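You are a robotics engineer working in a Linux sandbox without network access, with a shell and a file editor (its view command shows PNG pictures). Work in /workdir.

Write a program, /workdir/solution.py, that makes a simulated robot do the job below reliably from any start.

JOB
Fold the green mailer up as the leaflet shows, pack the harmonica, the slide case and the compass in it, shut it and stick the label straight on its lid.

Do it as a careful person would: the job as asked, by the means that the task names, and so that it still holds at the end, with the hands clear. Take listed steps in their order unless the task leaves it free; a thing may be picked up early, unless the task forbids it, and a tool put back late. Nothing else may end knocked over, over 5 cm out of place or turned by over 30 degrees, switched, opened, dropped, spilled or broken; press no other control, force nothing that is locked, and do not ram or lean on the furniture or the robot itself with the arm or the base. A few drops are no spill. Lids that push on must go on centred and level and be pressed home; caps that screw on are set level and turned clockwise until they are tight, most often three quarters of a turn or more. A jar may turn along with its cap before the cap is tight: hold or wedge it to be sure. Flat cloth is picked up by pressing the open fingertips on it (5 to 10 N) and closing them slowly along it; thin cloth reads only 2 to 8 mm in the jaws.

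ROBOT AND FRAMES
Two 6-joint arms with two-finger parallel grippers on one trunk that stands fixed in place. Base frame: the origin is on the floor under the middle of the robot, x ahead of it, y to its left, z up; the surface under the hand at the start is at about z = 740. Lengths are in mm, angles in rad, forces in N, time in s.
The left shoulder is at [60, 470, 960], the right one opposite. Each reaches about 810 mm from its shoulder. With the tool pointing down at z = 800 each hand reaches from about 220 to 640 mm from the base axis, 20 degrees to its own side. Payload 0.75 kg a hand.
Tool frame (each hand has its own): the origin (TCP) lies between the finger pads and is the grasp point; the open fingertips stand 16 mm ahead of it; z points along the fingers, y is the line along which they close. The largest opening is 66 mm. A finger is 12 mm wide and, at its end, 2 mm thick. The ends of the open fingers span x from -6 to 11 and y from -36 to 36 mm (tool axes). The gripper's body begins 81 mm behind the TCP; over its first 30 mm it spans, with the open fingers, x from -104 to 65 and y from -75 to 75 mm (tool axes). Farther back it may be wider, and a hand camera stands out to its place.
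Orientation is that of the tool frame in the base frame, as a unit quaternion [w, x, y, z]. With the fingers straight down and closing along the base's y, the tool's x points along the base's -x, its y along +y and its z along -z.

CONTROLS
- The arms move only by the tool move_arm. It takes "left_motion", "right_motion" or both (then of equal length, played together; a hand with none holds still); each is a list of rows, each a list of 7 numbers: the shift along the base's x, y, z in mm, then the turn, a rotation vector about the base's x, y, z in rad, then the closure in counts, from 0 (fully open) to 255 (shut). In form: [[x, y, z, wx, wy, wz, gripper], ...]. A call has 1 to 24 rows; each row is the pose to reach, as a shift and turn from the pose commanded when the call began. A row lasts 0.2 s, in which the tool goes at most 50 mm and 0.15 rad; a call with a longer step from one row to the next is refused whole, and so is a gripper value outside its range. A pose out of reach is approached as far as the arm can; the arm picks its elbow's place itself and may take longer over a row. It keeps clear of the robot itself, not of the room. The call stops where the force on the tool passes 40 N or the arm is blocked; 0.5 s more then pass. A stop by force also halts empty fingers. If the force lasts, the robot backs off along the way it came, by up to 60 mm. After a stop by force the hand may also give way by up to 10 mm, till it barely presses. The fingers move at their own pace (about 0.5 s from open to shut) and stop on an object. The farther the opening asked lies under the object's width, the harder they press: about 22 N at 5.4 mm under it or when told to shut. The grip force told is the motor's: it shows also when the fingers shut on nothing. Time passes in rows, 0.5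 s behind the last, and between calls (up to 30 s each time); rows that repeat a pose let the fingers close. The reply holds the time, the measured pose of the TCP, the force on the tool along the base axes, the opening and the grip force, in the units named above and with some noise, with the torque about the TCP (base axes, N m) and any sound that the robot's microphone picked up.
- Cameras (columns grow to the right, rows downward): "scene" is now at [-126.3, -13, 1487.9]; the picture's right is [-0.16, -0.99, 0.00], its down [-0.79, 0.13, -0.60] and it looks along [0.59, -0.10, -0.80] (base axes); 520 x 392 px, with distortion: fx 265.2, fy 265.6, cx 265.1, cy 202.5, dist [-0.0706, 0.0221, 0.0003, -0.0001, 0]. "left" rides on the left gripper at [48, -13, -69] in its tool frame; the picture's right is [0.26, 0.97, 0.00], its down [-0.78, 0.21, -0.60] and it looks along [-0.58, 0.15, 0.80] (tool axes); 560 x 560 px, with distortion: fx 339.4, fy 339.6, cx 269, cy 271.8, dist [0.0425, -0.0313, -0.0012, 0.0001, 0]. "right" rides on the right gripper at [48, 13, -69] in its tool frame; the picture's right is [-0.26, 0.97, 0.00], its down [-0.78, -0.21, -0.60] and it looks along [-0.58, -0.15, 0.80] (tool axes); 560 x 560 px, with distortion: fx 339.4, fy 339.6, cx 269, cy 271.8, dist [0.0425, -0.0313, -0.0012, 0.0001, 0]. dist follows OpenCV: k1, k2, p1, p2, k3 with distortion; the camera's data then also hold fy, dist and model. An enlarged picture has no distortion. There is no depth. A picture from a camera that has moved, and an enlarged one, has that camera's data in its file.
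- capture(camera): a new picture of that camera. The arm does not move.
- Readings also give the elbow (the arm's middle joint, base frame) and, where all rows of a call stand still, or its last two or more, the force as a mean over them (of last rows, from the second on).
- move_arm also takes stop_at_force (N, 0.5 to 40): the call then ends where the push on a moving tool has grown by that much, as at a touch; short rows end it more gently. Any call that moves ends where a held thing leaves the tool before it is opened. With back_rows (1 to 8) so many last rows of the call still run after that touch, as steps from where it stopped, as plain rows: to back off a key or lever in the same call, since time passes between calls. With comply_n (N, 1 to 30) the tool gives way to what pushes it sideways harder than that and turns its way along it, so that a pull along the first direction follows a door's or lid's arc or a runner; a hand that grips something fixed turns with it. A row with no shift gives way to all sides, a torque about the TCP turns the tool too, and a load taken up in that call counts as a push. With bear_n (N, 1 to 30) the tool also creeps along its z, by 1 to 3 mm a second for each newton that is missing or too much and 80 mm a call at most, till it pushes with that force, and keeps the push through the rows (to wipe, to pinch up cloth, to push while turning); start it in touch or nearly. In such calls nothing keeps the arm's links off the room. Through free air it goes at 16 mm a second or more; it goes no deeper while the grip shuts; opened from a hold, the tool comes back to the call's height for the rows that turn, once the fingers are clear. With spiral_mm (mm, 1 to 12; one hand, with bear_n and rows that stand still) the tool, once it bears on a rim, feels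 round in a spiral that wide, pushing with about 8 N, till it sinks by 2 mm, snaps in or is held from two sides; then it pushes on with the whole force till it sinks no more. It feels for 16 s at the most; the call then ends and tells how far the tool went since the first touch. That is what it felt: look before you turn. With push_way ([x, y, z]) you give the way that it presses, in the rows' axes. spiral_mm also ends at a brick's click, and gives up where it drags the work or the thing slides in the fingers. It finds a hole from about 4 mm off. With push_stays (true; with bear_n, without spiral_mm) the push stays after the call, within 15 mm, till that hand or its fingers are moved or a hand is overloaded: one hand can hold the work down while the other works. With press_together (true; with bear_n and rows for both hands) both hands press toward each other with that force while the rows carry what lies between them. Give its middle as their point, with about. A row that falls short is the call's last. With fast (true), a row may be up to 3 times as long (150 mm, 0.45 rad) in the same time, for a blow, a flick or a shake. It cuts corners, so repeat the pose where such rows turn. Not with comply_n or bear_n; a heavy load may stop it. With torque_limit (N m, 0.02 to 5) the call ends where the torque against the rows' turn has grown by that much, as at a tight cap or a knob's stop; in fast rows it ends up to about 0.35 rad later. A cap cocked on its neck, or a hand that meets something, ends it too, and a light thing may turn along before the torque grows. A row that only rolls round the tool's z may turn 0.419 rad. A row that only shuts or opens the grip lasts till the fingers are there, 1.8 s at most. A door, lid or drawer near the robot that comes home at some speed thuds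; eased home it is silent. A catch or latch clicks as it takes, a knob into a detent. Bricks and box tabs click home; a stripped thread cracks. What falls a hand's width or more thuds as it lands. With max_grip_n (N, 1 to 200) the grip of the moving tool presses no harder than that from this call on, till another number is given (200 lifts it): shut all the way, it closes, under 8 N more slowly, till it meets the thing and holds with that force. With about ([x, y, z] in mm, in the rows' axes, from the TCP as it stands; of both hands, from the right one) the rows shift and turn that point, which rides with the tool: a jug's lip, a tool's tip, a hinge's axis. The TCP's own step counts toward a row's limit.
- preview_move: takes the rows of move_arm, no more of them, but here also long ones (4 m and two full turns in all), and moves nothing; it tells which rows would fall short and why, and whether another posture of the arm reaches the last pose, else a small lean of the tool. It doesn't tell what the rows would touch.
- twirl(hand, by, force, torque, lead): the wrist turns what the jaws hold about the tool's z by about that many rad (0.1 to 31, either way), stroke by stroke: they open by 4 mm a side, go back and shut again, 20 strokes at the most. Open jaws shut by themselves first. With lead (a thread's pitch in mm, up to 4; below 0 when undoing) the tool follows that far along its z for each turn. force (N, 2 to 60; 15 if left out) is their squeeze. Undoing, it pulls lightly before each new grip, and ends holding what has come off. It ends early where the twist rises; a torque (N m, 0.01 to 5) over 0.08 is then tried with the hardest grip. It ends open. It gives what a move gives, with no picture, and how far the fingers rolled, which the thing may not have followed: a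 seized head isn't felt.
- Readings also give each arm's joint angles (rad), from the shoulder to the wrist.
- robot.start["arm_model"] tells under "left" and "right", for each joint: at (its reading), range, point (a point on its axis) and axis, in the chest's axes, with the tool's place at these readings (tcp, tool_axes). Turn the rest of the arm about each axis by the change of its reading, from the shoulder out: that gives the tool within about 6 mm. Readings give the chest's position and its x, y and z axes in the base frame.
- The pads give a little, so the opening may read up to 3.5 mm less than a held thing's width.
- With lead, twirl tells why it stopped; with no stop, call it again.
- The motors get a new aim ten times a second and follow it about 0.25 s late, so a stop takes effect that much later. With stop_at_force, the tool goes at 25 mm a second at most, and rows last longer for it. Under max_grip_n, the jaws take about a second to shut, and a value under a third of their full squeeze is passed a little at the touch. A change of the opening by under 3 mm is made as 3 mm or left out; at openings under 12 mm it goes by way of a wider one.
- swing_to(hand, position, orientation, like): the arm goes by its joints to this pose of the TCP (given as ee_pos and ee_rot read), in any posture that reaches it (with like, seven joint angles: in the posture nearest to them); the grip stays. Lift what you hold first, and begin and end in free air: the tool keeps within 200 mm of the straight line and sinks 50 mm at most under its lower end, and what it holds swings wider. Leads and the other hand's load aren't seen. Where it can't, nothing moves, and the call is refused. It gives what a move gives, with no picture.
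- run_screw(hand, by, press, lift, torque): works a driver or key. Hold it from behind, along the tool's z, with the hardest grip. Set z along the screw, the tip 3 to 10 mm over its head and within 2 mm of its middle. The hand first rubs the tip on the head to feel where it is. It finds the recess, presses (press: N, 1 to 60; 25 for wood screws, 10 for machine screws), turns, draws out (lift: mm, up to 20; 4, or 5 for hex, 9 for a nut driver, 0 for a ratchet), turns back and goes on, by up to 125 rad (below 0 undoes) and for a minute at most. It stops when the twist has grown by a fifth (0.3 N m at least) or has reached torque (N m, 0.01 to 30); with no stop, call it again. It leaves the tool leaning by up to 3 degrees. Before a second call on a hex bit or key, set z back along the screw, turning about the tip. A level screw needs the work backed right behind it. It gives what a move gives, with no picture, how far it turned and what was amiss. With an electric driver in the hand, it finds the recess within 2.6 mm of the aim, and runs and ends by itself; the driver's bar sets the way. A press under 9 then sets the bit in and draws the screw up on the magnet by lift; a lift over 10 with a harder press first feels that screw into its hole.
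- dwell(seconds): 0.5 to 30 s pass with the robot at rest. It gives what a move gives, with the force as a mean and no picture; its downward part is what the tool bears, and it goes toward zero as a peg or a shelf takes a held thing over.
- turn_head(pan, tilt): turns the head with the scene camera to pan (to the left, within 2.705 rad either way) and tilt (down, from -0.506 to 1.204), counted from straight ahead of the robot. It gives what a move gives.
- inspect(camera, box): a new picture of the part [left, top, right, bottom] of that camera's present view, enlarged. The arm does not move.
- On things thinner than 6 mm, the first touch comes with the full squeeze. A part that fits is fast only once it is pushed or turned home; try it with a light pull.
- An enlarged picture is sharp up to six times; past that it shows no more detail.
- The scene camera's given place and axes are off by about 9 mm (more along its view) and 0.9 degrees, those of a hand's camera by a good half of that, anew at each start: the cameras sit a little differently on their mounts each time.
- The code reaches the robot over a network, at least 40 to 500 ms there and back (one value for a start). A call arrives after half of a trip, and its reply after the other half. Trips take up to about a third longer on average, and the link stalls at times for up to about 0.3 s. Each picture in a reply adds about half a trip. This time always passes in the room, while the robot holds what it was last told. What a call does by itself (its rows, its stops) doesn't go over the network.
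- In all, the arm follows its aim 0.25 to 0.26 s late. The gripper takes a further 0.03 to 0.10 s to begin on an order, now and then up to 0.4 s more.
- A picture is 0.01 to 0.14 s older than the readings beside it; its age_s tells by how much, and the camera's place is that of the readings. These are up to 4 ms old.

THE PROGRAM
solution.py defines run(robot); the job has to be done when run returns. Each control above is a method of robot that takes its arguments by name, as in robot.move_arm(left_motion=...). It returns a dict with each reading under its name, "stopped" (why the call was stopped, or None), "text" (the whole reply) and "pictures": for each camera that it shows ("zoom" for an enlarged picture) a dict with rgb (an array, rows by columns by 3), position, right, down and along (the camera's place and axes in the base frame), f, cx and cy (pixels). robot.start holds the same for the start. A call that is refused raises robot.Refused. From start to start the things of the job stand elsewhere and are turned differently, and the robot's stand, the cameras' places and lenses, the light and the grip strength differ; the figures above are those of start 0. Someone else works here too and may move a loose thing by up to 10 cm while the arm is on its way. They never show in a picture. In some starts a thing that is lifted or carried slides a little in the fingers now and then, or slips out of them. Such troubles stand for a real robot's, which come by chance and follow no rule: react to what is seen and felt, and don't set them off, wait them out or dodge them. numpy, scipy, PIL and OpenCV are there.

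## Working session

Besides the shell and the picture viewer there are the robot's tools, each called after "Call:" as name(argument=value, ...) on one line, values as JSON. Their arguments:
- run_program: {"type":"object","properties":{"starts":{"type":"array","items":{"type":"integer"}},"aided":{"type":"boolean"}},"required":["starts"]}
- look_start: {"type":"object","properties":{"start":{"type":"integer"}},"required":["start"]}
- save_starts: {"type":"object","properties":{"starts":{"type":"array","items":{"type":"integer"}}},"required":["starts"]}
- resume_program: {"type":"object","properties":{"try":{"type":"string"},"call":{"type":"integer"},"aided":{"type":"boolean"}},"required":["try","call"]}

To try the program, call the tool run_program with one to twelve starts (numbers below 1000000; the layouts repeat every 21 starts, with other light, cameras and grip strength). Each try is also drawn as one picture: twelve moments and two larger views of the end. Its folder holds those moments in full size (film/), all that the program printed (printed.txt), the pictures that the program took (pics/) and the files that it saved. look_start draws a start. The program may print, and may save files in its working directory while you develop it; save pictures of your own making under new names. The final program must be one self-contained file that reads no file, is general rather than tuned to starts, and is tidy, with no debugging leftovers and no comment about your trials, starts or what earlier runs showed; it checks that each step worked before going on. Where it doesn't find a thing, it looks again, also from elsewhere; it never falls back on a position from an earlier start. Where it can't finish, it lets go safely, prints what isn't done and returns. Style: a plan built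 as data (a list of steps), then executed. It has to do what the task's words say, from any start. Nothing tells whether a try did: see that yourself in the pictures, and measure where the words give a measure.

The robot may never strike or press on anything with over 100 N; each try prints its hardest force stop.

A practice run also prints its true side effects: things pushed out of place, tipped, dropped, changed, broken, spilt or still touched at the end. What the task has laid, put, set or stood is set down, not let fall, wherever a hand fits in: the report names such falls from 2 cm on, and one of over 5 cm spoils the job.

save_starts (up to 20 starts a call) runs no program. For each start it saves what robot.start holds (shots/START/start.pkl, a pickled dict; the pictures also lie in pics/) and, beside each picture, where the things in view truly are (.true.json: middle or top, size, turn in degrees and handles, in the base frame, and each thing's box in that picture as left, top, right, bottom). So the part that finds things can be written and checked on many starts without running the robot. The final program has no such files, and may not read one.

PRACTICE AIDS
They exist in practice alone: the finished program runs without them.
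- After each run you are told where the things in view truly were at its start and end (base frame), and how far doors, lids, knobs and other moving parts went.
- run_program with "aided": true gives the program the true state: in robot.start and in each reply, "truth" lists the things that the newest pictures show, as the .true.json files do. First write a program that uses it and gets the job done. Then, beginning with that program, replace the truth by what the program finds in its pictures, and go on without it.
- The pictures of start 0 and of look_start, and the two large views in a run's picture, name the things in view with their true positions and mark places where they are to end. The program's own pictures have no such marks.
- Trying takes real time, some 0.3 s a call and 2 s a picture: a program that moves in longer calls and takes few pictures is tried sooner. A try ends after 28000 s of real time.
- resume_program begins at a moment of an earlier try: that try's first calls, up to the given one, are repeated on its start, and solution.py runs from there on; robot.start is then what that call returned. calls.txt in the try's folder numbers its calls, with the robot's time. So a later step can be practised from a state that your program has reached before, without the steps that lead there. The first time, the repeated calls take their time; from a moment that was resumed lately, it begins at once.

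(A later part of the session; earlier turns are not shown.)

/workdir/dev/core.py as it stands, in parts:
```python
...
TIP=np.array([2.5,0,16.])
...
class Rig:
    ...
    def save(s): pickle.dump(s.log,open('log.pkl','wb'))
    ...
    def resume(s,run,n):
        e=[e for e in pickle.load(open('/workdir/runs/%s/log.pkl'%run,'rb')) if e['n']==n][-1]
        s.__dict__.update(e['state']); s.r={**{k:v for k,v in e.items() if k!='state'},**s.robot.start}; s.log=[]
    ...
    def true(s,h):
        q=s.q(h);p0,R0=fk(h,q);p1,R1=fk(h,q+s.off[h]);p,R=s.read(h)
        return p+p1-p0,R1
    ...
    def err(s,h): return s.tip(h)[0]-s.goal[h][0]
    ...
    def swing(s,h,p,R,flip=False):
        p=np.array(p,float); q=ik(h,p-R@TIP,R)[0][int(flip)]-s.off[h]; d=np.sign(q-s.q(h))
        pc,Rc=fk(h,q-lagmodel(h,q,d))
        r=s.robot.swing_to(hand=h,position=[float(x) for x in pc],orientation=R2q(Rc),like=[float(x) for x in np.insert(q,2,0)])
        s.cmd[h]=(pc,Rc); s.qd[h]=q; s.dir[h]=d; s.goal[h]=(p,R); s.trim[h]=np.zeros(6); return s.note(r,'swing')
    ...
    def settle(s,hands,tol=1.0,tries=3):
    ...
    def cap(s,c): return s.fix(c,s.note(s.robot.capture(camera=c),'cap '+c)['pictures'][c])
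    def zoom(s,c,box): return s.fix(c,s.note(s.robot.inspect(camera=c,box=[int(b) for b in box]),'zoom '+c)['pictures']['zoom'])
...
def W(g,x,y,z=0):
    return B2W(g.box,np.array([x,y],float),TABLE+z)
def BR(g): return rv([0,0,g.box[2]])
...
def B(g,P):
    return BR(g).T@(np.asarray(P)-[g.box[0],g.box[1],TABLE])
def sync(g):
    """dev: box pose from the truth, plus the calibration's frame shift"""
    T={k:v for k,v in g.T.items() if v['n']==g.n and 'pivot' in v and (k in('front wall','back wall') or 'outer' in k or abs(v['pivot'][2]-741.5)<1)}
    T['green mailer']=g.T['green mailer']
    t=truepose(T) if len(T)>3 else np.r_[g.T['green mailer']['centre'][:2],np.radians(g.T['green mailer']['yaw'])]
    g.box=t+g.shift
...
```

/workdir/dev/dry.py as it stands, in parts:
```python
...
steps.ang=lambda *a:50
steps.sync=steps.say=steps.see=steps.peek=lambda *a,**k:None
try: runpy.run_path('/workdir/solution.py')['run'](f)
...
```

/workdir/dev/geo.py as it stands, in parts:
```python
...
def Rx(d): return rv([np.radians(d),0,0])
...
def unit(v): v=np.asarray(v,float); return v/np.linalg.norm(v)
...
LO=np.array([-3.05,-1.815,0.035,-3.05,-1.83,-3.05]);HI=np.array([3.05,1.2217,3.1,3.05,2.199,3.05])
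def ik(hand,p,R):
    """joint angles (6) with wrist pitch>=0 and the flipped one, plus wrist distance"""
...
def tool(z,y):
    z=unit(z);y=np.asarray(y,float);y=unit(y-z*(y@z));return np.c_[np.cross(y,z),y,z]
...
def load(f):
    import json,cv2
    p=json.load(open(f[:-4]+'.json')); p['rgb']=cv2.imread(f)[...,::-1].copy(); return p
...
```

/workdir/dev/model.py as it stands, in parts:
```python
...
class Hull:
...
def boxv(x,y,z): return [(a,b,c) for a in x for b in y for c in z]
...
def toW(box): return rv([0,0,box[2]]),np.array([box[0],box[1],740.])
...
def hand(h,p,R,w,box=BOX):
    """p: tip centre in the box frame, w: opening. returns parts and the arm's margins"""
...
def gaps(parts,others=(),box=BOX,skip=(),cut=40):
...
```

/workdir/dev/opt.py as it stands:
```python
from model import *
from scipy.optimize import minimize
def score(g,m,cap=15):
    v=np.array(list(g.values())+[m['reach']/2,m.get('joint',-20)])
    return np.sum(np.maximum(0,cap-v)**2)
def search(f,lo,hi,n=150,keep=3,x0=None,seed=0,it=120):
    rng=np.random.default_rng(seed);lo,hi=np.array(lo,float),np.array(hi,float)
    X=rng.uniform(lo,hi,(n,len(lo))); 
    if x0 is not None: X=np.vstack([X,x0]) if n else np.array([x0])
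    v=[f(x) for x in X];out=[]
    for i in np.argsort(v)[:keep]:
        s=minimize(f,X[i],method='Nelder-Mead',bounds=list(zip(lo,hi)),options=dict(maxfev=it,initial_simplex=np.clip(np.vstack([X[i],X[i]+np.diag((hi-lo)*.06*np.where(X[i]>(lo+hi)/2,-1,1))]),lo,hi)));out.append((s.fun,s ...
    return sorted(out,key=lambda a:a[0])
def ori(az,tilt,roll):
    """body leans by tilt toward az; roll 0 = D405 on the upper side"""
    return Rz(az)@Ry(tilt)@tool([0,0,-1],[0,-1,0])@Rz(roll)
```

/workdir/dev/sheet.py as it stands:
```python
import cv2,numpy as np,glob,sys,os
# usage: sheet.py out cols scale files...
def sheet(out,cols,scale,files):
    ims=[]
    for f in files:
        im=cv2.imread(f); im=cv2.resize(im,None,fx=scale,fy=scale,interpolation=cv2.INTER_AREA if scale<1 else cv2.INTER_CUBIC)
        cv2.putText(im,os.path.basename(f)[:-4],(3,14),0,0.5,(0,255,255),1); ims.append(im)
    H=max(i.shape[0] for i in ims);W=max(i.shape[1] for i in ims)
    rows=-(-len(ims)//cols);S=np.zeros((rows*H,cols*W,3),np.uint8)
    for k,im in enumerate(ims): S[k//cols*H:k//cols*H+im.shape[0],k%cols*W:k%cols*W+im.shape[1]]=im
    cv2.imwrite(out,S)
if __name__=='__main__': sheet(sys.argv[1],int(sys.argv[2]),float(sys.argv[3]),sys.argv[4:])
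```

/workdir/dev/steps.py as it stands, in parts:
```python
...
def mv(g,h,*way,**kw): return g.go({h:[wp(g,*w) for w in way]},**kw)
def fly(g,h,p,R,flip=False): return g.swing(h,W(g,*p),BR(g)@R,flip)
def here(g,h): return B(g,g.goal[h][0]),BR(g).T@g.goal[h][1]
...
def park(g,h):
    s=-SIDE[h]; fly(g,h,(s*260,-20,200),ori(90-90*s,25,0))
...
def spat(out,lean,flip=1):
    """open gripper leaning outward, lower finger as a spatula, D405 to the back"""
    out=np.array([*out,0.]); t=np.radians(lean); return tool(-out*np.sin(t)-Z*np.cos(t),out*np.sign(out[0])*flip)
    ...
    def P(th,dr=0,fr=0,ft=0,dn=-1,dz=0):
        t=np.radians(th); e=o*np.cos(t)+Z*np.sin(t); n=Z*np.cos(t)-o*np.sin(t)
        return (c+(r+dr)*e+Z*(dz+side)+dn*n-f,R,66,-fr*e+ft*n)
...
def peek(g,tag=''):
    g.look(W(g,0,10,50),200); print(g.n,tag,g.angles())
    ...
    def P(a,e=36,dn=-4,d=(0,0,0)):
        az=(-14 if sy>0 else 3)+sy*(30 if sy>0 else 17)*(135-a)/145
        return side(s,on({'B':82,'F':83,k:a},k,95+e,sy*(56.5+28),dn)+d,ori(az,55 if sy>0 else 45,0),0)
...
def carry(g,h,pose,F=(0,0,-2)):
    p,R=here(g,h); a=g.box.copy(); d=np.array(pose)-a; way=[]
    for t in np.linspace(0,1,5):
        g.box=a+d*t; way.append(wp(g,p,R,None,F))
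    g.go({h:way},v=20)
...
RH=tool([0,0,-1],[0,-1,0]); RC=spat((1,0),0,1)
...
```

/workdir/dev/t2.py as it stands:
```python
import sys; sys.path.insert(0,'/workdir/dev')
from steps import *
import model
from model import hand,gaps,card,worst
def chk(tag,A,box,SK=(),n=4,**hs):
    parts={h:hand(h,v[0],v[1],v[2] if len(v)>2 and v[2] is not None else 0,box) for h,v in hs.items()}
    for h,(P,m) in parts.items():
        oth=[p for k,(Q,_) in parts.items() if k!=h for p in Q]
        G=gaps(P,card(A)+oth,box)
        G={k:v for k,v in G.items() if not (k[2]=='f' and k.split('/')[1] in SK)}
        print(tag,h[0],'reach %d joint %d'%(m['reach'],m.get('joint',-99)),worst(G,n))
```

Call:
resume_program(try="065_start11", call=523, aided=true)

```text
start 11: the program ran to its end; ended at 1415 s after 30 calls; force stops 0; side effects: none; picture: runs/067_start11/film.png
truly, at the start (base frame, mm): green mailer middle [356.0, -4.0, 741.0], turned -90.0 degrees; harmonica middle [379.0, -297.0, 757.0], turned 5.0 degrees; green mailer inside top [360.0, -4.0, 743.0], turned -90.0 degrees; slide case middle [365.0, -468.0, 756.0], turned 6.0 degrees; compass middle [402.0, -382.0, 756.0], turned -18.0 degrees; label middle [367.0, 372.0, 815.0], turned -97.0 degrees; green mailer front wall middle [271.0, -4.0, 741.0], turned to 0.0 degrees (shut 90.0, open 0.0); green mailer left front ear middle [272.0, 116.0, 741.0], turned to -0.0 degrees (shut 90.0, open 0.0); green mailer left outer wall middle [357.0, 123.0, 741.0], turned to -0.0 degrees (shut 90.0, open 0.0); green mailer right front ear middle [271.0, -123.0, 741.0], turned to -0.0 degrees (shut 90.0, open 0.0); green mailer back wall middle [442.0, -5.0, 741.0], turned to -0.0 degrees (shut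 90.0, open 0.0); green mailer right outer wall middle [355.0, -132.0, 741.0], turned to -0.0 degrees (shut 90.0, open 0.0); green mailer left wall top middle [357.0, 156.0, 741.0], turned to 0.0 degrees (shut 90.0, open 0.0); green mailer left back ear middle [441.0, 115.0, 741.0], turned to 0.0 degrees (shut 90.0, open 0.0); green mailer right wall top middle [355.0, -164.0, 741.0], turned to 0.0 degrees (shut 90.0, open 0.0); green mailer left inner wall middle [357.0, 187.0, 741.0], turned to 0.0 degrees (shut 90.0, open 0.0)
truly, at the end (base frame, mm): green mailer middle [374.0, -92.0, 741.0], turned -85.0 degrees; harmonica middle [406.0, -94.0, 752.0], turned 95.0 degrees; slide case middle [357.0, -63.0, 751.0], turned -85.0 degrees; compass middle [362.0, -128.0, 751.0], turned -86.0 degrees; label middle [367.0, 372.0, 815.0], turned -97.0 degrees; green mailer lid middle [374.0, -92.0, 797.0], turned to 91.1 degrees (shut 90.0, open 0.0); green mailer front wall middle [317.0, -97.0, 770.0], turned to 89.1 degrees (shut 90.0, open 0.0); green mailer tuck flap middle [320.0, -97.0, 769.0], turned to 88.5 degrees (shut 90.0, open 0.0); green mailer left wall top middle [366.0, 3.0, 799.0], turned to 94.2 degrees (shut 90.0, open 0.0); green mailer left front ear middle [334.0, 0.0, 770.0], turned to 89.5 degrees (shut 90.0, open 0.0); green mailer left lid wing middle [367.0, -6.0, 776.0], turned to 91.8 degrees (shut 90.0, open 0.0); green mailer right wall top middle [382.0, -187.0, 800.0], turned to 79.8 degrees (shut 90.0, open 0.0); green mailer left inner wall middle [366.0, -1.0, 771.0], turned to 85.1 degrees (shut 90.0, open 0.0); green mailer left outer wall middle [366.0, 6.0, 771.0], turned to 89.5 degrees (shut 90.0, open 0.0); green mailer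 right lid wing middle [382.0, -179.0, 776.0], turned to 90.3 degrees (shut 90.0, open 0.0); green mailer right front ear middle [350.0, -190.0, 770.0], turned to 89.5 degrees (shut 90.0, open 0.0)
truly, parts that move: green mailer front wall turns from 90 (shut) to 0 (open) degrees: 0 at the start, 0 to 89.5 on the way, 89.1 at the end; green mailer left front ear turns from 90 (shut) to 0 (open) degrees: -0 at the start, -0 to 89.5 on the way, 89.5 at the end; green mailer left outer wall turns from 90 (shut) to 0 (open) degrees: -0 at the start, -0 to 89.5 on the way, 89.5 at the end; green mailer right front ear turns from 90 (shut) to 0 (open) degrees: -0 at the start, -0 to 89.5 on the way, 89.5 at the end; green mailer back wall turns from 90 (shut) to 0 (open) degrees: -0 at the start, -0 to 91.3 on the way, 91.3 at the end; green mailer right outer wall turns from 90 (shut) to 0 (open) degrees: -0 at the start, -0 to -0 on the way, -0 at the end; green mailer left wall top turns from 90 (shut) to 0 (open) degrees: 0 at the start, 0 to 94.3 on the way, 94.2 at the end; green mailer left back ear turns from 90 (shut) to 0 (open) degrees: 0 at the start, 0 to 0 on the way, 0 at the end
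530 level box 379,-89,741,-85/0 lw=92 L=5 rw=90 tuck flap=90
530  box 379,-89,741,-85/0 lw=92 L=5 rw=90 tuck flap=90 | r w43/0 e[ 0.3 -1.6 -2.6] f[-6  8  4]
532 down box 379,-89,741,-85/0 lw=92 L=11 rw=90 tuck flap=114
532  box 379,-89,741,-85/0 lw=92 L=11 rw=90 tuck flap=114 | r w43/0 e[ 1.8 -4.1 -6.3] f[-4  4  5]
  [533] stopped in row 2 (right hand): the held thing left the tool
536 grip box 376,-90,741,-85/0 lw=92 L=11 rw=90 tuck flap=125
536  box 376,-90,741,-85/0 lw=92 L=11 rw=90 tuck flap=125 | r w33/3 e[ 3.  -1.4 -4.4] f[-4  5  2]
538 28 box 376,-90,741,-85/0 lw=92 L=26 rw=90 tuck flap=124
538  box 376,-90,741,-85/0 lw=92 L=26 rw=90 tuck flap=124 | r w33/4 e[ 2.9 -1.  -3.8] f[-5  5  4]
540 44 box 376,-91,741,-85/0 lw=92 L=43 rw=90 tuck flap=124
540  box 376,-91,741,-85/0 lw=92 L=43 rw=90 tuck flap=124 | r w33/3 e[ 3.5 -1.7 -4. ] f[-6  3  2]
542 60 box 376,-90,741,-85/0 lw=92 L=61 rw=90 tuck flap=122
542  box 376,-90,741,-85/0 lw=92 L=61 rw=90 tuck flap=122 | r w33/3 e[ 2.5 -2.3 -5.4] f[-2  1  4]
544 68 box 376,-90,741,-85/0 lw=92 L=70 rw=90 tuck flap=120
544  box 376,-90,741,-85/0 lw=92 L=70 rw=90 tuck flap=120 | r w33/3 e[ 2.8 -3.2 -5.4] f[0 1 3]
546 74 box 376,-90,741,-85/0 lw=92 L=74 rw=90 tuck flap=101
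546  box 376,-90,741,-85/0 lw=92 L=74 rw=90 tuck flap=101 | r w64/1 e[ 0.7  1.1 -2.8] f[ 6 -2  2]
548 shut box 376,-90,741,-85/0 lw=92 L=91 rw=90 tuck flap=88
548  box 376,-90,741,-85/0 lw=92 L=91 rw=90 tuck flap=88 | r w64/2 e[ 2.3 -1.2 -3.7] f[-4  6 16]
551 free box 374,-92,741,-85/0 lw=92 L=91 rw=90 tuck flap=88
553  box 374,-92,741,-85/0 lw=92 L=91 rw=90 tuck flap=88
```

```bash
cd /workdir
python - <<'E'
import json
for s in (11,0,3):
  for t in json.load(open('/workdir/shots/%d/pics/000_scene.true.json'%s)):
    if t['name'] in('label',): print(s,t)
E
cat > solution.py <<'E'
import sys; sys.path.insert(0,'/workdir/dev')
from steps import *
def run(robot):
    g=Rig(robot); g.resume('067_start11',553)
    try:
        sync(g); mv(g,'right',((260,-20,200),here(g,'right')[1]),v=40)
        g.zoom('scene',[90,120,210,210]); t=g.T['label']; c=np.array(t['centre']); print(t)
        g.look(c,110)
        for az,tilt,d in ((0,0,150),(20,50,120),(-60,65,130),(-10,80,110)):
            R=Rz(az)@Ry(-tilt)@Rz(0)@DOWN
            look=R@unit([-0.58,0.15,0.8]); p=c+[-25,0,0]-look*(d+60)-R@[48,-13,-69]+R@TIP
            try: g.swing('left',p,R); g.cap('left')
            except Exception as e: print(az,str(e)[:100])
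    finally: g.save()
E
python dev/dry.py
```

```text
{'name': 'label', 'centre': [367.0, 372.0, 815.0], 'size': [50.0, 76.0, 0.0], 'yaw': -97.0, 'tilt': 0, 'foot_top_z': [815.0, 816.0], 'n': 553}
run:12 left keepout -93
run:12 left joint6 0
run:12 left joint2 -2
run:12 left table -10
dry doneTraceback (most recent call last):
  File "<stdin>", line 4, in <module>
TypeError: string indices must be integers, not 'str'
```

```bash
cd /workdir; sed -i 's/((0,0,150),(20,50,120),(-60,65,130),(-10,80,110))/((0,0,150),(0,25,120),(-80,45,130),(70,45,130))/' solution.py; python dev/dry.py; python - <<'E'
import json
for s in range(20):
  d=json.load(open('/workdir/shots/%d/pics/000_scene.true.json'%s))
  if s==0: print(d.keys() if isinstance(d,dict) else type(d))
  L=d if isinstance(d,list) else [v for v in d.values() if isinstance(v,list)][0]
  for t in L:
    if t['name'] in('label',): print(s,t['centre'],t['yaw'],end='; ')
E
```

```text
{'name': 'label', 'centre': [367.0, 372.0, 815.0], 'size': [50.0, 76.0, 0.0], 'yaw': -97.0, 'tilt': 0, 'foot_top_z': [815.0, 816.0], 'n': 553}
dry done
dict_keys(['time_s', 'things'])
0 [400.0, 259.0, 815.0] -92.0; 1 [363.0, 381.0, 815.0] -98.0; 3 [419.0, 265.0, 815.0] -90.0; 4 [338.0, 381.0, 815.0] -100.0; 5 [343.0, 278.0, 815.0] -92.0; 6 [358.0, 344.0, 815.0] -56.0; 7 [359.0, 285.0, 815.0] -89.0; 8 [357.0, 317.0, 815.0] -99.0; 9 [396.0, 296.0, 815.0] -65.0; 10 [452.0, 373.0, 815.0] -104.0; 11 [367.0, 372.0, 815.0] -97.0; 12 [355.0, 336.0, 815.0] -85.0; 13 [370.0, 364.0, 815.0] -105.0; 14 [415.0, 301.0, 815.0] -103.0; 15 [365.0, 407.0, 815.0] -98.0; 16 [403.0, 354.0, 815.0] -85.0; 17 [348.0, 353.0, 815.0] -55.0; 18 [363.0, 324.0, 815.0] -82.0; 19 [339.0, 392.0, 815.0] -100.0; 
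```

Call:
resume_program(try="067_start11", call=553, aided=true)

```text
start 11: the program ran to its end; ended at 1434 s after 11 calls; force stops 0; side effects: none; picture: runs/068_start11/film.png
truly, at the start (base frame, mm): green mailer middle [356.0, -4.0, 741.0], turned -90.0 degrees; harmonica middle [379.0, -297.0, 757.0], turned 5.0 degrees; green mailer inside top [360.0, -4.0, 743.0], turned -90.0 degrees; slide case middle [365.0, -468.0, 756.0], turned 6.0 degrees; compass middle [402.0, -382.0, 756.0], turned -18.0 degrees; label middle [367.0, 372.0, 815.0], turned -97.0 degrees; green mailer front wall middle [271.0, -4.0, 741.0], turned to 0.0 degrees (shut 90.0, open 0.0); green mailer left front ear middle [272.0, 116.0, 741.0], turned to -0.0 degrees (shut 90.0, open 0.0); green mailer left outer wall middle [357.0, 123.0, 741.0], turned to -0.0 degrees (shut 90.0, open 0.0); green mailer right front ear middle [271.0, -123.0, 741.0], turned to -0.0 degrees (shut 90.0, open 0.0); green mailer back wall middle [442.0, -5.0, 741.0], turned to -0.0 degrees (shut 90.0, open 0.0); green mailer right outer wall middle [355.0, -132.0, 741.0], turned to -0.0 degrees (shut 90.0, open 0.0); green mailer left wall top middle [357.0, 156.0, 741.0], turned to 0.0 degrees (shut 90.0, open 0.0); green mailer left back ear middle [441.0, 115.0, 741.0], turned to 0.0 degrees (shut 90.0, open 0.0); green mailer right wall top middle [355.0, -164.0, 741.0], turned to 0.0 degrees (shut 90.0, open 0.0); green mailer left inner wall middle [357.0, 187.0, 741.0], turned to 0.0 degrees (shut 90.0, open 0.0)
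truly, at the end (base frame, mm): label middle [367.0, 372.0, 815.0], turned -97.0 degrees; label feeder middle [412.0, 366.0, 777.0], turned -97.0 degrees; keepsake board middle [382.0, -382.0, 744.0], turned 2.0 degrees; green mailer right wall top middle [382.0, -187.0, 800.0], turned to 79.8 degrees (shut 90.0, open 0.0); green mailer right outer wall middle [383.0, -190.0, 771.0], turned to 89.6 degrees (shut 90.0, open 0.0); green mailer right inner wall middle [382.0, -183.0, 772.0], turned to 99.3 degrees (shut 90.0, open 0.0); green mailer right lid wing middle [382.0, -179.0, 776.0], turned to 90.3 degrees (shut 90.0, open 0.0); green mailer left wall top middle [366.0, 3.0, 799.0], turned to 94.2 degrees (shut 90.0, open 0.0); green mailer left outer wall middle [366.0, 6.0, 771.0], turned to 89.5 degrees (shut 90.0, open 0.0); green mailer left inner wall middle [366.0, -1.0, 771.0], turned to 85.1 degrees (shut 90.0, open 0.0); green mailer lid middle [374.0, -92.0, 797.0], turned to 91.1 degrees (shut 90.0, open 0.0); green mailer front wall middle [317.0, -97.0, 770.0], turned to 89.1 degrees (shut 90.0, open 0.0); green mailer tuck flap middle [320.0, -97.0, 769.0], turned to 88.5 degrees (shut 90.0, open 0.0); green mailer back wall middle [430.0, -87.0, 771.0], turned to 91.3 degrees (shut 90.0, open 0.0)
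truly, parts that move: green mailer front wall turns from 90 (shut) to 0 (open) degrees: 0 at the start, 0 to 89.5 on the way, 89.1 at the end; green mailer left front ear turns from 90 (shut) to 0 (open) degrees: -0 at the start, -0 to 89.5 on the way, 89.5 at the end; green mailer left outer wall turns from 90 (shut) to 0 (open) degrees: -0 at the start, -0 to 89.5 on the way, 89.5 at the end; green mailer right front ear turns from 90 (shut) to 0 (open) degrees: -0 at the start, -0 to 89.5 on the way, 89.5 at the end; green mailer back wall turns from 90 (shut) to 0 (open) degrees: -0 at the start, -0 to 91.3 on the way, 91.3 at the end; green mailer right outer wall turns from 90 (shut) to 0 (open) degrees: -0 at the start, -0 to 89.6 on the way, 89.6 at the end; green mailer left wall top turns from 90 (shut) to 0 (open) degrees: 0 at the start, 0 to 94.3 on the way, 94.2 at the end; green mailer left back ear turns from 90 (shut) to 0 (open) degrees: 0 at the start, 0 to 0 on the way, 0 at the end
{'name': 'label', 'centre': [367.0, 372.0, 815.0], 'size': [50.0, 76.0, 0.0], 'yaw': -97.0, 'tilt': 0, 'foot_top_z': [815.0, 816.0], 'n': 555}
```

```bash
cd /workdir; ls runs/068_start11/pics/*.png; python dev/sheet.py pics/a.png 3 0.85 $(ls runs/068_start11/pics/*.png | tail -6)
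```

```text
runs/068_start11/pics/647_zoom.png
runs/068_start11/pics/649_zoom.png
runs/068_start11/pics/650_zoom.png
runs/068_start11/pics/653_left.png
runs/068_start11/pics/655_left.png
runs/068_start11/pics/657_left.png
runs/068_start11/pics/659_left.png
```

View /workdir/pics/a.png

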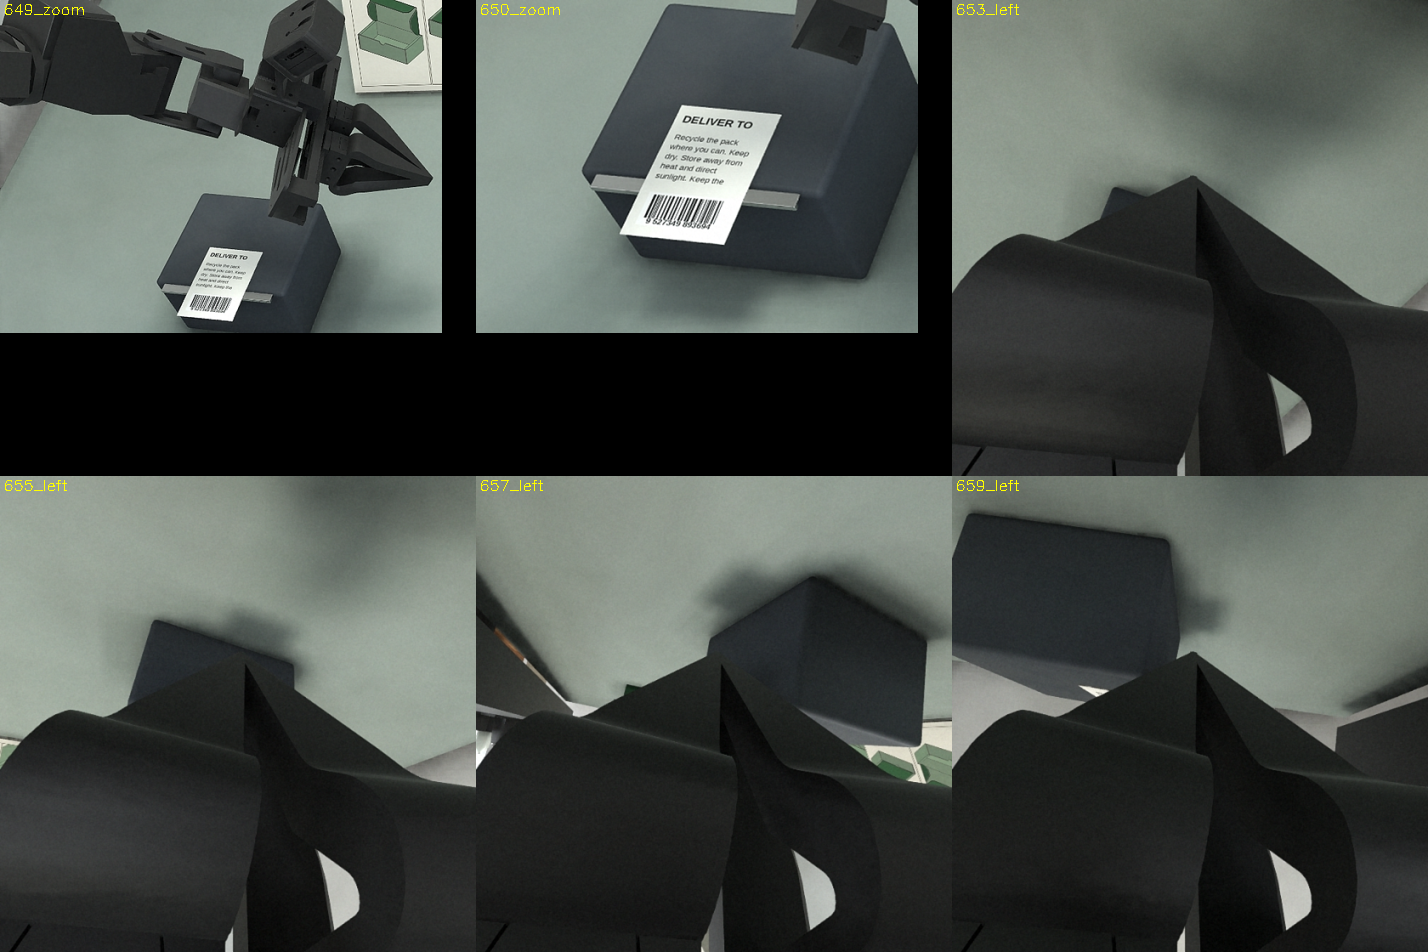

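```bash
cd /workdir; cat > dev/t1.py <<'E'
from t2 import *
import json
from model import Hull,boxv
LB=[]
for s in range(20):
  for t in json.load(open('/workdir/shots/%d/pics/000_scene.true.json'%s))['things']:
    if t['name']=='label': LB.append((s,*t['centre'][:2],t['yaw']))
FE=[('feeder',Hull(boxv((-60,60),(-16,104),(0,74))),np.eye(3),np.zeros(3))]
def LP(az,th,fl):
    a=np.radians(az); z=np.array([np.sin(a),np.cos(a),0]); R=Rx(-th)@tool(z,[0,0,fl])
    c=np.array([0,-20,75.])+Rx(-th)@[-np.clip(az/45,-1,1)*16,-11+4*np.cos(a),0]
    return c,R
if __name__=='__main__':
  for az in (-70,-55,-40,0,20,40,55,70):
    row=[]
    for th in (10,25,40,55):
        bad=[]
        for s,x,y,yaw in LB:
            best=-99
            for fl in (1,-1):
                p,R=LP(az,th,fl); box=(x,y,np.radians(yaw)); P,m=hand('left',p,R,14,box)
                if 'q' not in m: continue
                Rb,tb=model.toW(box); qs,d=ik('left',Rb@(p-R@TIP)+tb,Rb@R); j=max(np.degrees(np.minimum(q-LO,HI-q).min()) for q in qs)
                G=gaps(P[:-1],FE,box); G={k:v+(6 if k[2]=='f' else 0) for k,v in G.items()}
                best=max(best,min(j,min(G.values()),d-140))
            if best<4: bad.append(s)
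        row.append('%d:%s'%(th,bad if len(bad)<8 else len(bad)))
    print(az,*row)
E
cd dev; python t1.py
```

```text
-70 10:[4, 6, 8, 9, 13, 19] 25:[4, 8, 9, 13, 19] 40:[4, 9, 13, 19] 55:[0, 3, 9]
-55 10:11 25:9 40:[1, 4, 5, 8, 13, 15, 19] 55:[]
-40 10:13 25:13 40:[1, 4, 5, 8, 13, 19] 55:[4, 19]
0 10:19 25:18 40:[1, 4, 5, 11, 13, 15, 19] 55:[4, 19]
20 10:18 25:18 40:9 55:[]
40 10:15 25:15 40:[6, 9, 12, 17, 18] 55:[6, 17]
55 10:[5, 6, 7, 9, 12, 17, 18] 25:[5, 6, 7, 9, 12, 17, 18] 40:[6, 9, 12, 17, 18] 55:[6, 17]
70 10:[6, 9, 17] 25:[6, 9, 17] 40:[6, 9, 17] 55:[6, 17]
```

```bash
cd /workdir/dev; sed -i 's/for az in (-70,-55,-40,0,20,40,55,70)/for az in (0,10,20,30)/; s/for th in (10,25,40,55)/for th in (45,50,55,60,65)/' t1.py; python t1.py; cat > t3.py <<'E'
from t1 import *
for s,x,y,yaw in LB:
    for fl in (1,-1):
        p,R=LP(0,58,fl); Rb,tb=model.toW((x,y,np.radians(yaw))); qs,d=ik('left',Rb@(p-R@TIP)+tb,Rb@R)
        if s in (0,4,6,10,11,15,19): print(s,fl,round(d),np.degrees(qs[0]).round(),R[:,0].round(2))
E
python t3.py
```

```text
0 45:[1, 4, 5, 15, 19] 50:[4, 5, 19] 55:[4, 19] 60:[] 65:[]
10 45:[1, 4, 5, 11, 15, 19] 50:[4, 5, 19] 55:[] 60:[] 65:[]
20 45:[4, 5, 12, 19] 50:[4] 55:[] 60:[] 65:[]
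30 45:[6, 12, 17, 18] 50:[12, 17] 55:[17] 60:[] 65:[]
0 1 294 [ 46.  10. 133. -61.  25.   8.] [-1.  0.  0.]
0 -1 290 [  45.   10.  134.  -62.   24. -172.] [1. 0. 0.]
4 1 163 [  25.   -9.  160. -102.    8.   25.] [-1.  0.  0.]
4 -1 162 [  24.  -10.  160. -105.    7. -153.] [1. 0. 0.]
6 1 280 [ 48.   8. 136. -51.  43.  32.] [-1.  0.  0.]
6 -1 275 [  48.    8.  137.  -51.   43. -147.] [1. 0. 0.]
10 1 269 [ 14.   7. 138.  -4.   3. -85.] [-1.  0.  0.]
10 -1 269 [ 13.   7. 138.   8.   3.  82.] [1. 0. 0.]
11 1 194 [ 26.  -4. 154. -92.  10.  19.] [-1.  0.  0.]
11 -1 193 [  25.   -4.  154.  -94.    9. -161.] [1. 0. 0.]
15 1 180 [  15.   -6.  157. -118.    4.   35.] [-1.  0.  0.]
15 -1 179 [  14.   -7.  157. -126.    4. -139.] [1. 0. 0.]
19 1 159 [  22.  -10.  161. -110.    7.   30.] [-1.  0.  0.]
19 -1 159 [  20.  -10.  161. -114.    6. -147.] [1. 0. 0.]
```

```bash
cd /workdir; cat >> dev/steps.py <<'E'
def LP(y,z,w,th=58,az=-12,F=(0,0,0),grip=None,x=0):
    a=np.radians(az); R=Rx(-th)@tool([np.sin(a),np.cos(a),0],[0,0,1])
    return (np.array([x,y,z])+R[:,1]*w/2,R,w if grip is None else grip,F)
def lsay(g,tag):
    g.cap('left'); t=g.T['label']; print(g.n,tag,B(g,t['centre']),t['yaw'],t['tilt'],t['size'],t['foot_top_z'],'| w%.0f/%.0f e%s'%(g.r['left_width'],g.r['left_grasp_force'],BR(g).T@g.err('left')))
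def takelabel(g):
    h='left'; t=g.T['label']; box=g.box; g.box=np.r_[t['centre'][:2],np.radians(t['yaw'])]+g.shift
    fly(g,h,*LP(-55,150,50)[:2]); mv(g,h,LP(-55,120,50),LP(-52,62,50),v=20); g.settle([h]); lsay(g,'before')
    mv(g,h,LP(-32,62,50),v=5); lsay(g,'under'); mv(g,h,LP(-30,71,50),LP(-27,78,46),v=4); lsay(g,'lifted'); g.look(W(g,0,0,75),110)
    mv(g,h,LP(-27,78,20),LP(-27,78,0),v=3,hold=4,max_grip_n=20); lsay(g,'shut')
    mv(g,h,LP(-32,100,0),v=5); lsay(g,'peel'); mv(g,h,LP(-32,150,0),v=6); lsay(g,'up'); g.look(W(g,0,0,110),130)
    g.box=box
E
cat > solution.py <<'E'
import sys; sys.path.insert(0,'/workdir/dev')
from steps import *
def run(robot):
    g=Rig(robot); g.resume('068_start11',556)
    try:
        takelabel(g)
    finally: g.save()
E
sed -i 's/steps.sync=steps.say/steps.lsay=steps.sync=steps.say/' dev/dry.py; python dev/dry.py; cat runs/068_start11/calls.txt | tail -12
```

```text
dry done
553 1415.0 s inspect
554 1417.4 s move_arm
555 1417.8 s inspect
556 1418.3 s inspect
557 1421.4 s swing_to
558 1421.8 s capture
559 1423.7 s swing_to
560 1424.1 s capture
561 1428.2 s swing_to
562 1428.5 s capture
563 1433.5 s swing_to
564 1433.8 s capture
```

Call:
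resume_program(try="068_start11", call=556, aided=true)

```text
start 11: the program ran to its end; ended at 1443 s after 18 calls; force stops 0; side effects: ml label is still touched; picture: runs/069_start11/film.png
truly, at the start (base frame, mm): green mailer middle [356.0, -4.0, 741.0], turned -90.0 degrees; harmonica middle [379.0, -297.0, 757.0], turned 5.0 degrees; green mailer inside top [360.0, -4.0, 743.0], turned -90.0 degrees; slide case middle [365.0, -468.0, 756.0], turned 6.0 degrees; compass middle [402.0, -382.0, 756.0], turned -18.0 degrees; label middle [367.0, 372.0, 815.0], turned -97.0 degrees; green mailer front wall middle [271.0, -4.0, 741.0], turned to 0.0 degrees (shut 90.0, open 0.0); green mailer left front ear middle [272.0, 116.0, 741.0], turned to -0.0 degrees (shut 90.0, open 0.0); green mailer left outer wall middle [357.0, 123.0, 741.0], turned to -0.0 degrees (shut 90.0, open 0.0); green mailer right front ear middle [271.0, -123.0, 741.0], turned to -0.0 degrees (shut 90.0, open 0.0); green mailer back wall middle [442.0, -5.0, 741.0], turned to -0.0 degrees (shut 90.0, open 0.0); green mailer right outer wall middle [355.0, -132.0, 741.0], turned to -0.0 degrees (shut 90.0, open 0.0); green mailer left wall top middle [357.0, 156.0, 741.0], turned to 0.0 degrees (shut 90.0, open 0.0); green mailer left back ear middle [441.0, 115.0, 741.0], turned to 0.0 degrees (shut 90.0, open 0.0); green mailer right wall top middle [355.0, -164.0, 741.0], turned to 0.0 degrees (shut 90.0, open 0.0); green mailer left inner wall middle [357.0, 187.0, 741.0], turned to 0.0 degrees (shut 90.0, open 0.0)
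truly, at the end (base frame, mm): label middle [346.0, 374.0, 866.0], turned -94.0 degrees; label feeder middle [412.0, 366.0, 777.0], turned -97.0 degrees; keepsake board middle [382.0, -382.0, 744.0], turned 2.0 degrees; green mailer right wall top middle [382.0, -187.0, 800.0], turned to 79.8 degrees (shut 90.0, open 0.0); green mailer right outer wall middle [383.0, -190.0, 771.0], turned to 89.6 degrees (shut 90.0, open 0.0); green mailer right inner wall middle [382.0, -183.0, 772.0], turned to 99.3 degrees (shut 90.0, open 0.0); green mailer right lid wing middle [382.0, -179.0, 776.0], turned to 90.3 degrees (shut 90.0, open 0.0); green mailer lid middle [374.0, -92.0, 797.0], turned to 91.1 degrees (shut 90.0, open 0.0); green mailer front wall middle [317.0, -97.0, 770.0], turned to 89.1 degrees (shut 90.0, open 0.0); green mailer tuck flap middle [320.0, -97.0, 769.0], turned to 88.5 degrees (shut 90.0, open 0.0); green mailer back wall middle [430.0, -87.0, 771.0], turned to 91.3 degrees (shut 90.0, open 0.0); green mailer left wall top middle [366.0, 3.0, 799.0], turned to 94.2 degrees (shut 90.0, open 0.0); green mailer left outer wall middle [366.0, 6.0, 771.0], turned to 89.5 degrees (shut 90.0, open 0.0); green mailer left inner wall middle [366.0, -1.0, 771.0], turned to 85.1 degrees (shut 90.0, open 0.0)
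truly, parts that move: green mailer front wall turns from 90 (shut) to 0 (open) degrees: 0 at the start, 0 to 89.1 on the way, 89.1 at the end; green mailer left front ear turns from 90 (shut) to 0 (open) degrees: -0 at the start, -0 to 89.5 on the way, 89.5 at the end; green mailer left outer wall turns from 90 (shut) to 0 (open) degrees: -0 at the start, -0 to 89.5 on the way, 89.5 at the end; green mailer right front ear turns from 90 (shut) to 0 (open) degrees: -0 at the start, -0 to -0 on the way, -0 at the end; green mailer back wall turns from 90 (shut) to 0 (open) degrees: -0 at the start, -0 to 91.3 on the way, 91.3 at the end; green mailer right outer wall turns from 90 (shut) to 0 (open) degrees: -0 at the start, -0 to 89.6 on the way, 89.6 at the end; green mailer left wall top turns from 90 (shut) to 0 (open) degrees: 0 at the start, 0 to 94.2 on the way, 94.2 at the end; green mailer left back ear turns from 90 (shut) to 0 (open) degrees: 0 at the start, 0 to 0 on the way, 0 at the end
562 before [-1.4  2.3 75. ] -97.0 0 [50.0, 76.0, 0.0] [815.0, 816.0] | w50/0 e[0.1 1.4 0.3]
564 under [-1.4  2.3 75. ] -97.0 0 [50.0, 76.0, 0.0] [815.0, 816.0] | w50/0 e[0.6 2.5 3.3]
566 lifted [-1.5  3.3 81. ] -97.0 0 [50.0, 76.0, 0.0] [815.0, 827.0] | w47/0 e[-1.7  0.9 -1.5]
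569 shut [ -0.5 -20.8  96. ] -95.0 106 [50.0, 76.0, 0.0] [810.0, 862.0] | w0/25 e[-1.5  1.6  4. ]
571 peel [-1.3 -6.8 92. ] -94.0 22 [50.0, 76.0, 0.0] [815.0, 850.0] | w0/26 e[ 0.4 -0.4 -2.2]
573 up [ -0.8 -18.8 126. ] -94.0 61 [50.0, 76.0, 0.0] [831.0, 900.0] | w0/25 e[ 1.4 -0.5 -1.4]
```

```bash
cd /workdir; python dev/sheet.py pics/a.png 4 0.62 $(ls runs/069_start11/pics/*.png | tail -8)
```

```text
(no output)
```

View /workdir/pics/a.png

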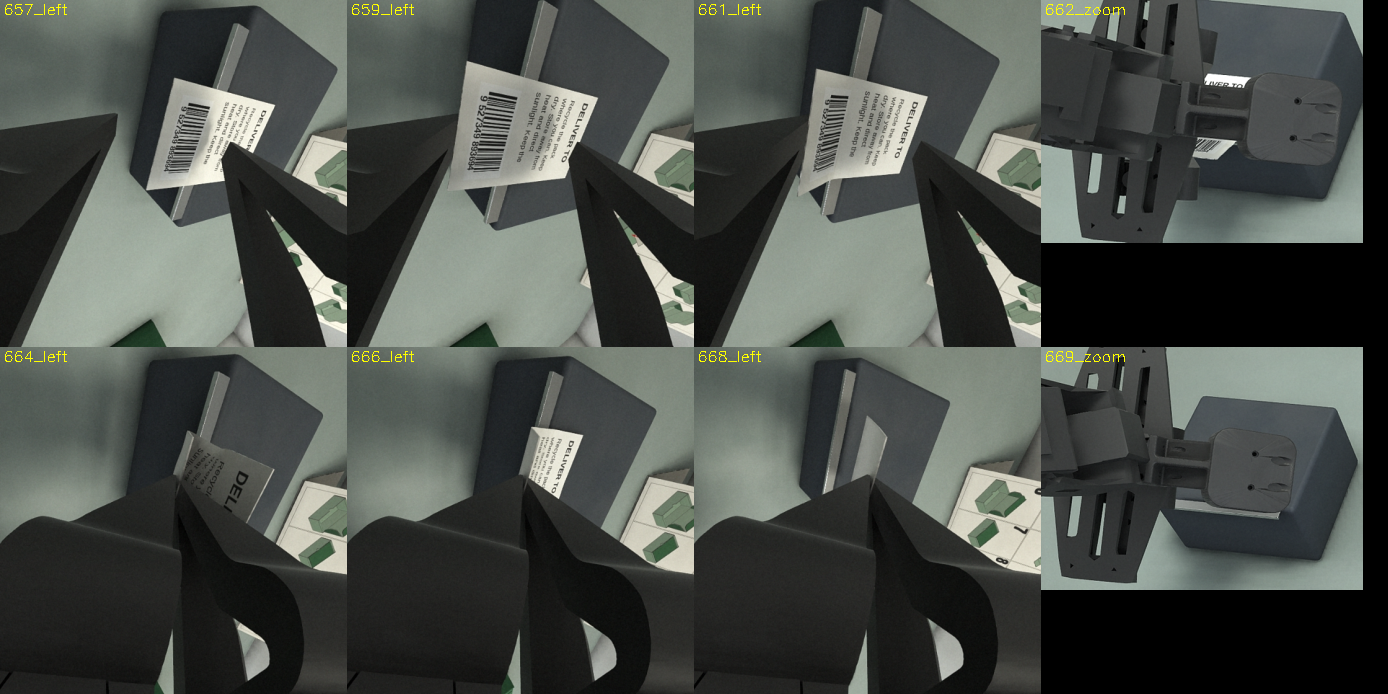

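```bash
cd /workdir
cat >> dev/steps.py <<'E'
def movebox(g,pose):
    h='right'; R=spat((1,0),0,-1)@np.eye(3); R=Ry(0)@RH; R=Ry(20)@RH
    mv(g,h,((60,0,160),R,66),((2,0,70),R),v=30); mv(g,h,((0,0,60),R),((0,0,60),R,66,(0,0,-14)),v=3); carry(g,h,pose,(0,0,-14))
    mv(g,h,((0,0,60),R),((2,0,75),R),((130,20,150),R),v=25); peek(g,'moved'); sync(g)
RP=Ry(42)@RH
def dab(g,h,x,y,F=6,w=0,R=RP):
    mv(g,h,((x+3,y,72),R,w),((x,y,62),R,w),v=8); mv(g,h,((x,y,61),R,w,(0,0,-F)),((x,y,61),R,w,(0,0,-F)),v=3,hold=2); mv(g,h,((x+3,y,72),R,w),v=8)
def laylabel(g,az=-12):
    h='left'; th=42; d=65.5; top=58.5
    def P(a,dz=0,slack=0,w=0,dy=0): return LP(38-(d-slack)*np.cos(np.radians(a))+dy,top+(d-slack)*np.sin(np.radians(a))+dz,w,th,az)
    fly(g,h,*P(th,70)[:2]); mv(g,h,P(th,12),v=12); g.settle([h]); lsay(g,'over'); g.look(W(g,0,0,70),130)
    mv(g,h,P(th,-2),v=4); lsay(g,'touch'); mv(g,h,P(34),P(26,0,.5),v=4); lsay(g,'26'); mv(g,h,P(18,0,1),P(9,0,1.5),v=4); lsay(g,'9'); g.look(W(g,0,0,70),130)
    mv(g,'right',((60,40,110),RP,0),v=25)
    for y in (32,16): dab(g,'right',0,y)
    lsay(g,'dabbed'); mv(g,'right',((3,16,62),RP,0),((0,12,61),RP,0,(0,0,-6)),v=4)
    mv(g,h,P(9,0,1.5,14),v=3,hold=2); lsay(g,'open'); mv(g,h,P(9,0,1.5,14,-10),v=2); lsay(g,'-10'); mv(g,h,P(9,0,1.5,14,-30),v=3); lsay(g,'-30'); mv(g,h,P(9,60,1.5,14,-50),v=15); g.look(W(g,0,0,70),130)
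    park(g,h)
    for y in (0,-12,-24,-33): dab(g,'right',0,y)
    mv(g,'right',((160,0,150),RP),v=30); peek(g); g.look(W(g,0,0,60),100); print(g.T['label'])
E
cat > solution.py <<'E'
import sys; sys.path.insert(0,'/workdir/dev')
from steps import *
def run(robot):
    g=Rig(robot); g.resume('069_start11',574); g.mute=('right front ear','right back ear','left front ear','left back ear','right outer wall','right wall top','right inner wall','left outer wall','left wall top','left inner wall','front wall','back wall')
    try:
        g.box=np.r_[374,-92,np.radians(-85)]+g.shift
        movebox(g,np.r_[400,10,-np.pi/2]+g.shift); laylabel(g)
    finally: g.save()
E
python dev/dry.py
```

```text
{'name': 'label', 'centre': [346.0, 374.0, 866.0], 'size': [50.0, 76.0, 0.0], 'yaw': -94.0, 'tilt': 61, 'foot_top_z': [831.0, 900.0], 'n': 574}
dry done
```

Call:
resume_program(try="069_start11", call=574, aided=true)

```text
start 11: the program ran to its end; ended at 1523 s after 52 calls; force stops 0; side effects: none; picture: runs/070_start11/film.png
truly, at the start (base frame, mm): green mailer middle [356.0, -4.0, 741.0], turned -90.0 degrees; harmonica middle [379.0, -297.0, 757.0], turned 5.0 degrees; green mailer inside top [360.0, -4.0, 743.0], turned -90.0 degrees; slide case middle [365.0, -468.0, 756.0], turned 6.0 degrees; compass middle [402.0, -382.0, 756.0], turned -18.0 degrees; label middle [367.0, 372.0, 815.0], turned -97.0 degrees; green mailer front wall middle [271.0, -4.0, 741.0], turned to 0.0 degrees (shut 90.0, open 0.0); green mailer left front ear middle [272.0, 116.0, 741.0], turned to -0.0 degrees (shut 90.0, open 0.0); green mailer left outer wall middle [357.0, 123.0, 741.0], turned to -0.0 degrees (shut 90.0, open 0.0); green mailer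 right front ear middle [271.0, -123.0, 741.0], turned to -0.0 degrees (shut 90.0, open 0.0); green mailer back wall middle [442.0, -5.0, 741.0], turned to -0.0 degrees (shut 90.0, open 0.0); green mailer right outer wall middle [355.0, -132.0, 741.0], turned to -0.0 degrees (shut 90.0, open 0.0); green mailer left wall top middle [357.0, 156.0, 741.0], turned to 0.0 degrees (shut 90.0, open 0.0); green mailer left back ear middle [441.0, 115.0, 741.0], turned to 0.0 degrees (shut 90.0, open 0.0); green mailer right wall top middle [355.0, -164.0, 741.0], turned to 0.0 degrees (shut 90.0, open 0.0); green mailer left inner wall middle [357.0, 187.0, 741.0], turned to 0.0 degrees (shut 90.0, open 0.0)
truly, at the end (base frame, mm): label middle [394.0, 2.0, 799.0], turned -87.0 degrees; green mailer right wall top middle [398.0, -96.0, 800.0], turned to 79.9 degrees (shut 90.0, open 0.0); green mailer right outer wall middle [398.0, -99.0, 771.0], turned to 89.6 degrees (shut 90.0, open 0.0); green mailer right lid wing middle [398.0, -88.0, 776.0], turned to 90.3 degrees (shut 90.0, open 0.0); green mailer right inner wall middle [398.0, -92.0, 772.0], turned to 99.3 degrees (shut 90.0, open 0.0); green mailer lid middle [397.0, -1.0, 797.0], turned to 91.2 degrees (shut 90.0, open 0.0); label feeder middle [412.0, 366.0, 777.0], turned -97.0 degrees; green mailer back wall middle [453.0, 0.0, 771.0], turned to 91.2 degrees (shut 90.0, open 0.0); green mailer tuck flap middle [343.0, -1.0, 769.0], turned to 88.3 degrees (shut 90.0, open 0.0); green mailer front wall middle [340.0, -1.0, 770.0], turned to 89.3 degrees (shut 90.0, open 0.0); green mailer left wall top middle [396.0, 94.0, 799.0], turned to 94.2 degrees (shut 90.0, open 0.0); green mailer left outer wall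 middle [396.0, 98.0, 771.0], turned to 89.5 degrees (shut 90.0, open 0.0); green mailer left front ear middle [365.0, 94.0, 769.0], turned to 89.5 degrees (shut 90.0, open 0.0); green mailer left lid wing middle [397.0, 86.0, 776.0], turned to 91.8 degrees (shut 90.0, open 0.0); green mailer left inner wall middle [396.0, 91.0, 771.0], turned to 85.1 degrees (shut 90.0, open 0.0); keepsake board middle [382.0, -382.0, 744.0], turned 2.0 degrees
truly, parts that move: green mailer front wall turns from 90 (shut) to 0 (open) degrees: 0 at the start, 0 to 89.4 on the way, 89.3 at the end; green mailer left front ear turns from 90 (shut) to 0 (open) degrees: -0 at the start, -0 to 89.5 on the way, 89.5 at the end; green mailer left outer wall turns from 90 (shut) to 0 (open) degrees: -0 at the start, -0 to 89.5 on the way, 89.5 at the end; green mailer right front ear turns from 90 (shut) to 0 (open) degrees: -0 at the start, -0 to 89.5 on the way, 89.5 at the end; green mailer back wall turns from 90 (shut) to 0 (open) degrees: -0 at the start, -0 to 91.3 on the way, 91.2 at the end; green mailer right outer wall turns from 90 (shut) to 0 (open) degrees: -0 at the start, -0 to 89.6 on the way, 89.6 at the end; green mailer left wall top turns from 90 (shut) to 0 (open) degrees: 0 at the start, 0 to 94.2 on the way, 94.2 at the end; green mailer left back ear turns from 90 (shut) to 0 (open) degrees: 0 at the start, 0 to 0 on the way, 0 at the end
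579 moved box 404,4,741,-90/0 lw=92 L=92 rw=90 tuck flap=88
585 over [-4.6  8.9 92. ] -86.0 46 [50.0, 76.0, 0.0] [804.0, 861.0] | w0/24 e[-3.  -0.4 -2.3]
588 touch [-6.5 14.  83. ] -86.0 34 [50.0, 76.0, 0.0] [800.0, 845.0] | w0/24 e[-4.  -0.4 -3.7]
590 26 [-3.6  4.9 77. ] -86.0 23 [50.0, 76.0, 0.0] [800.0, 834.0] | w0/25 e[-1.4 -1.5 -1.3]
592 9 [-2.6  1.9 67. ] -86.0 4 [50.0, 76.0, 0.0] [798.0, 817.0] | w0/25 e[-1.  -0.7 -0.2]
601 dabbed [-2.6  2.9 67. ] -86.0 3 [50.0, 76.0, 0.0] [798.0, 815.0] | w0/24 e[-0.5 -0.7 -0.3]
604 open [-1.6  2.9 67. ] -87.0 3 [50.0, 76.0, 0.0] [798.0, 817.0] | w14/0 e[ 1.5  0.2 -0.4]
606 -10 [-1.6 -0.1 63. ] -87.0 3 [50.0, 76.0, 0.0] [798.0, 808.0] | w14/0 e[-1.8 -1.  -2.6]
608 -30 [-1.6 -0.1 60. ] -87.0 3 [50.0, 76.0, 0.0] [798.0, 802.0] | w14/0 e[-0.5  0.1 -1.4]
625  box 397,-1,741,-90/0 lw=92 L=91 rw=90 tuck flap=88
{'name': 'label', 'centre': [394.0, 2.0, 799.0], 'size': [50.0, 76.0, 0.0], 'yaw': -87.0, 'tilt': 2, 'foot_top_z': [797.0, 801.0], 'n': 626}
```

```bash
cd /workdir; ls runs/070_start11/pics/*.png | tail -16 | xargs -n1 basename | tr '\n' ' '; python dev/sheet.py pics/a.png 4 0.62 $(ls runs/070_start11/pics/*.png | tail -12)
```

```text
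670_zoom.png 675_zoom.png 681_left.png 682_zoom.png 684_left.png 686_left.png 688_left.png 689_zoom.png 697_left.png 701_left.png 703_left.png 705_left.png 707_zoom.png 722_zoom.png 723_zoom.png 
```

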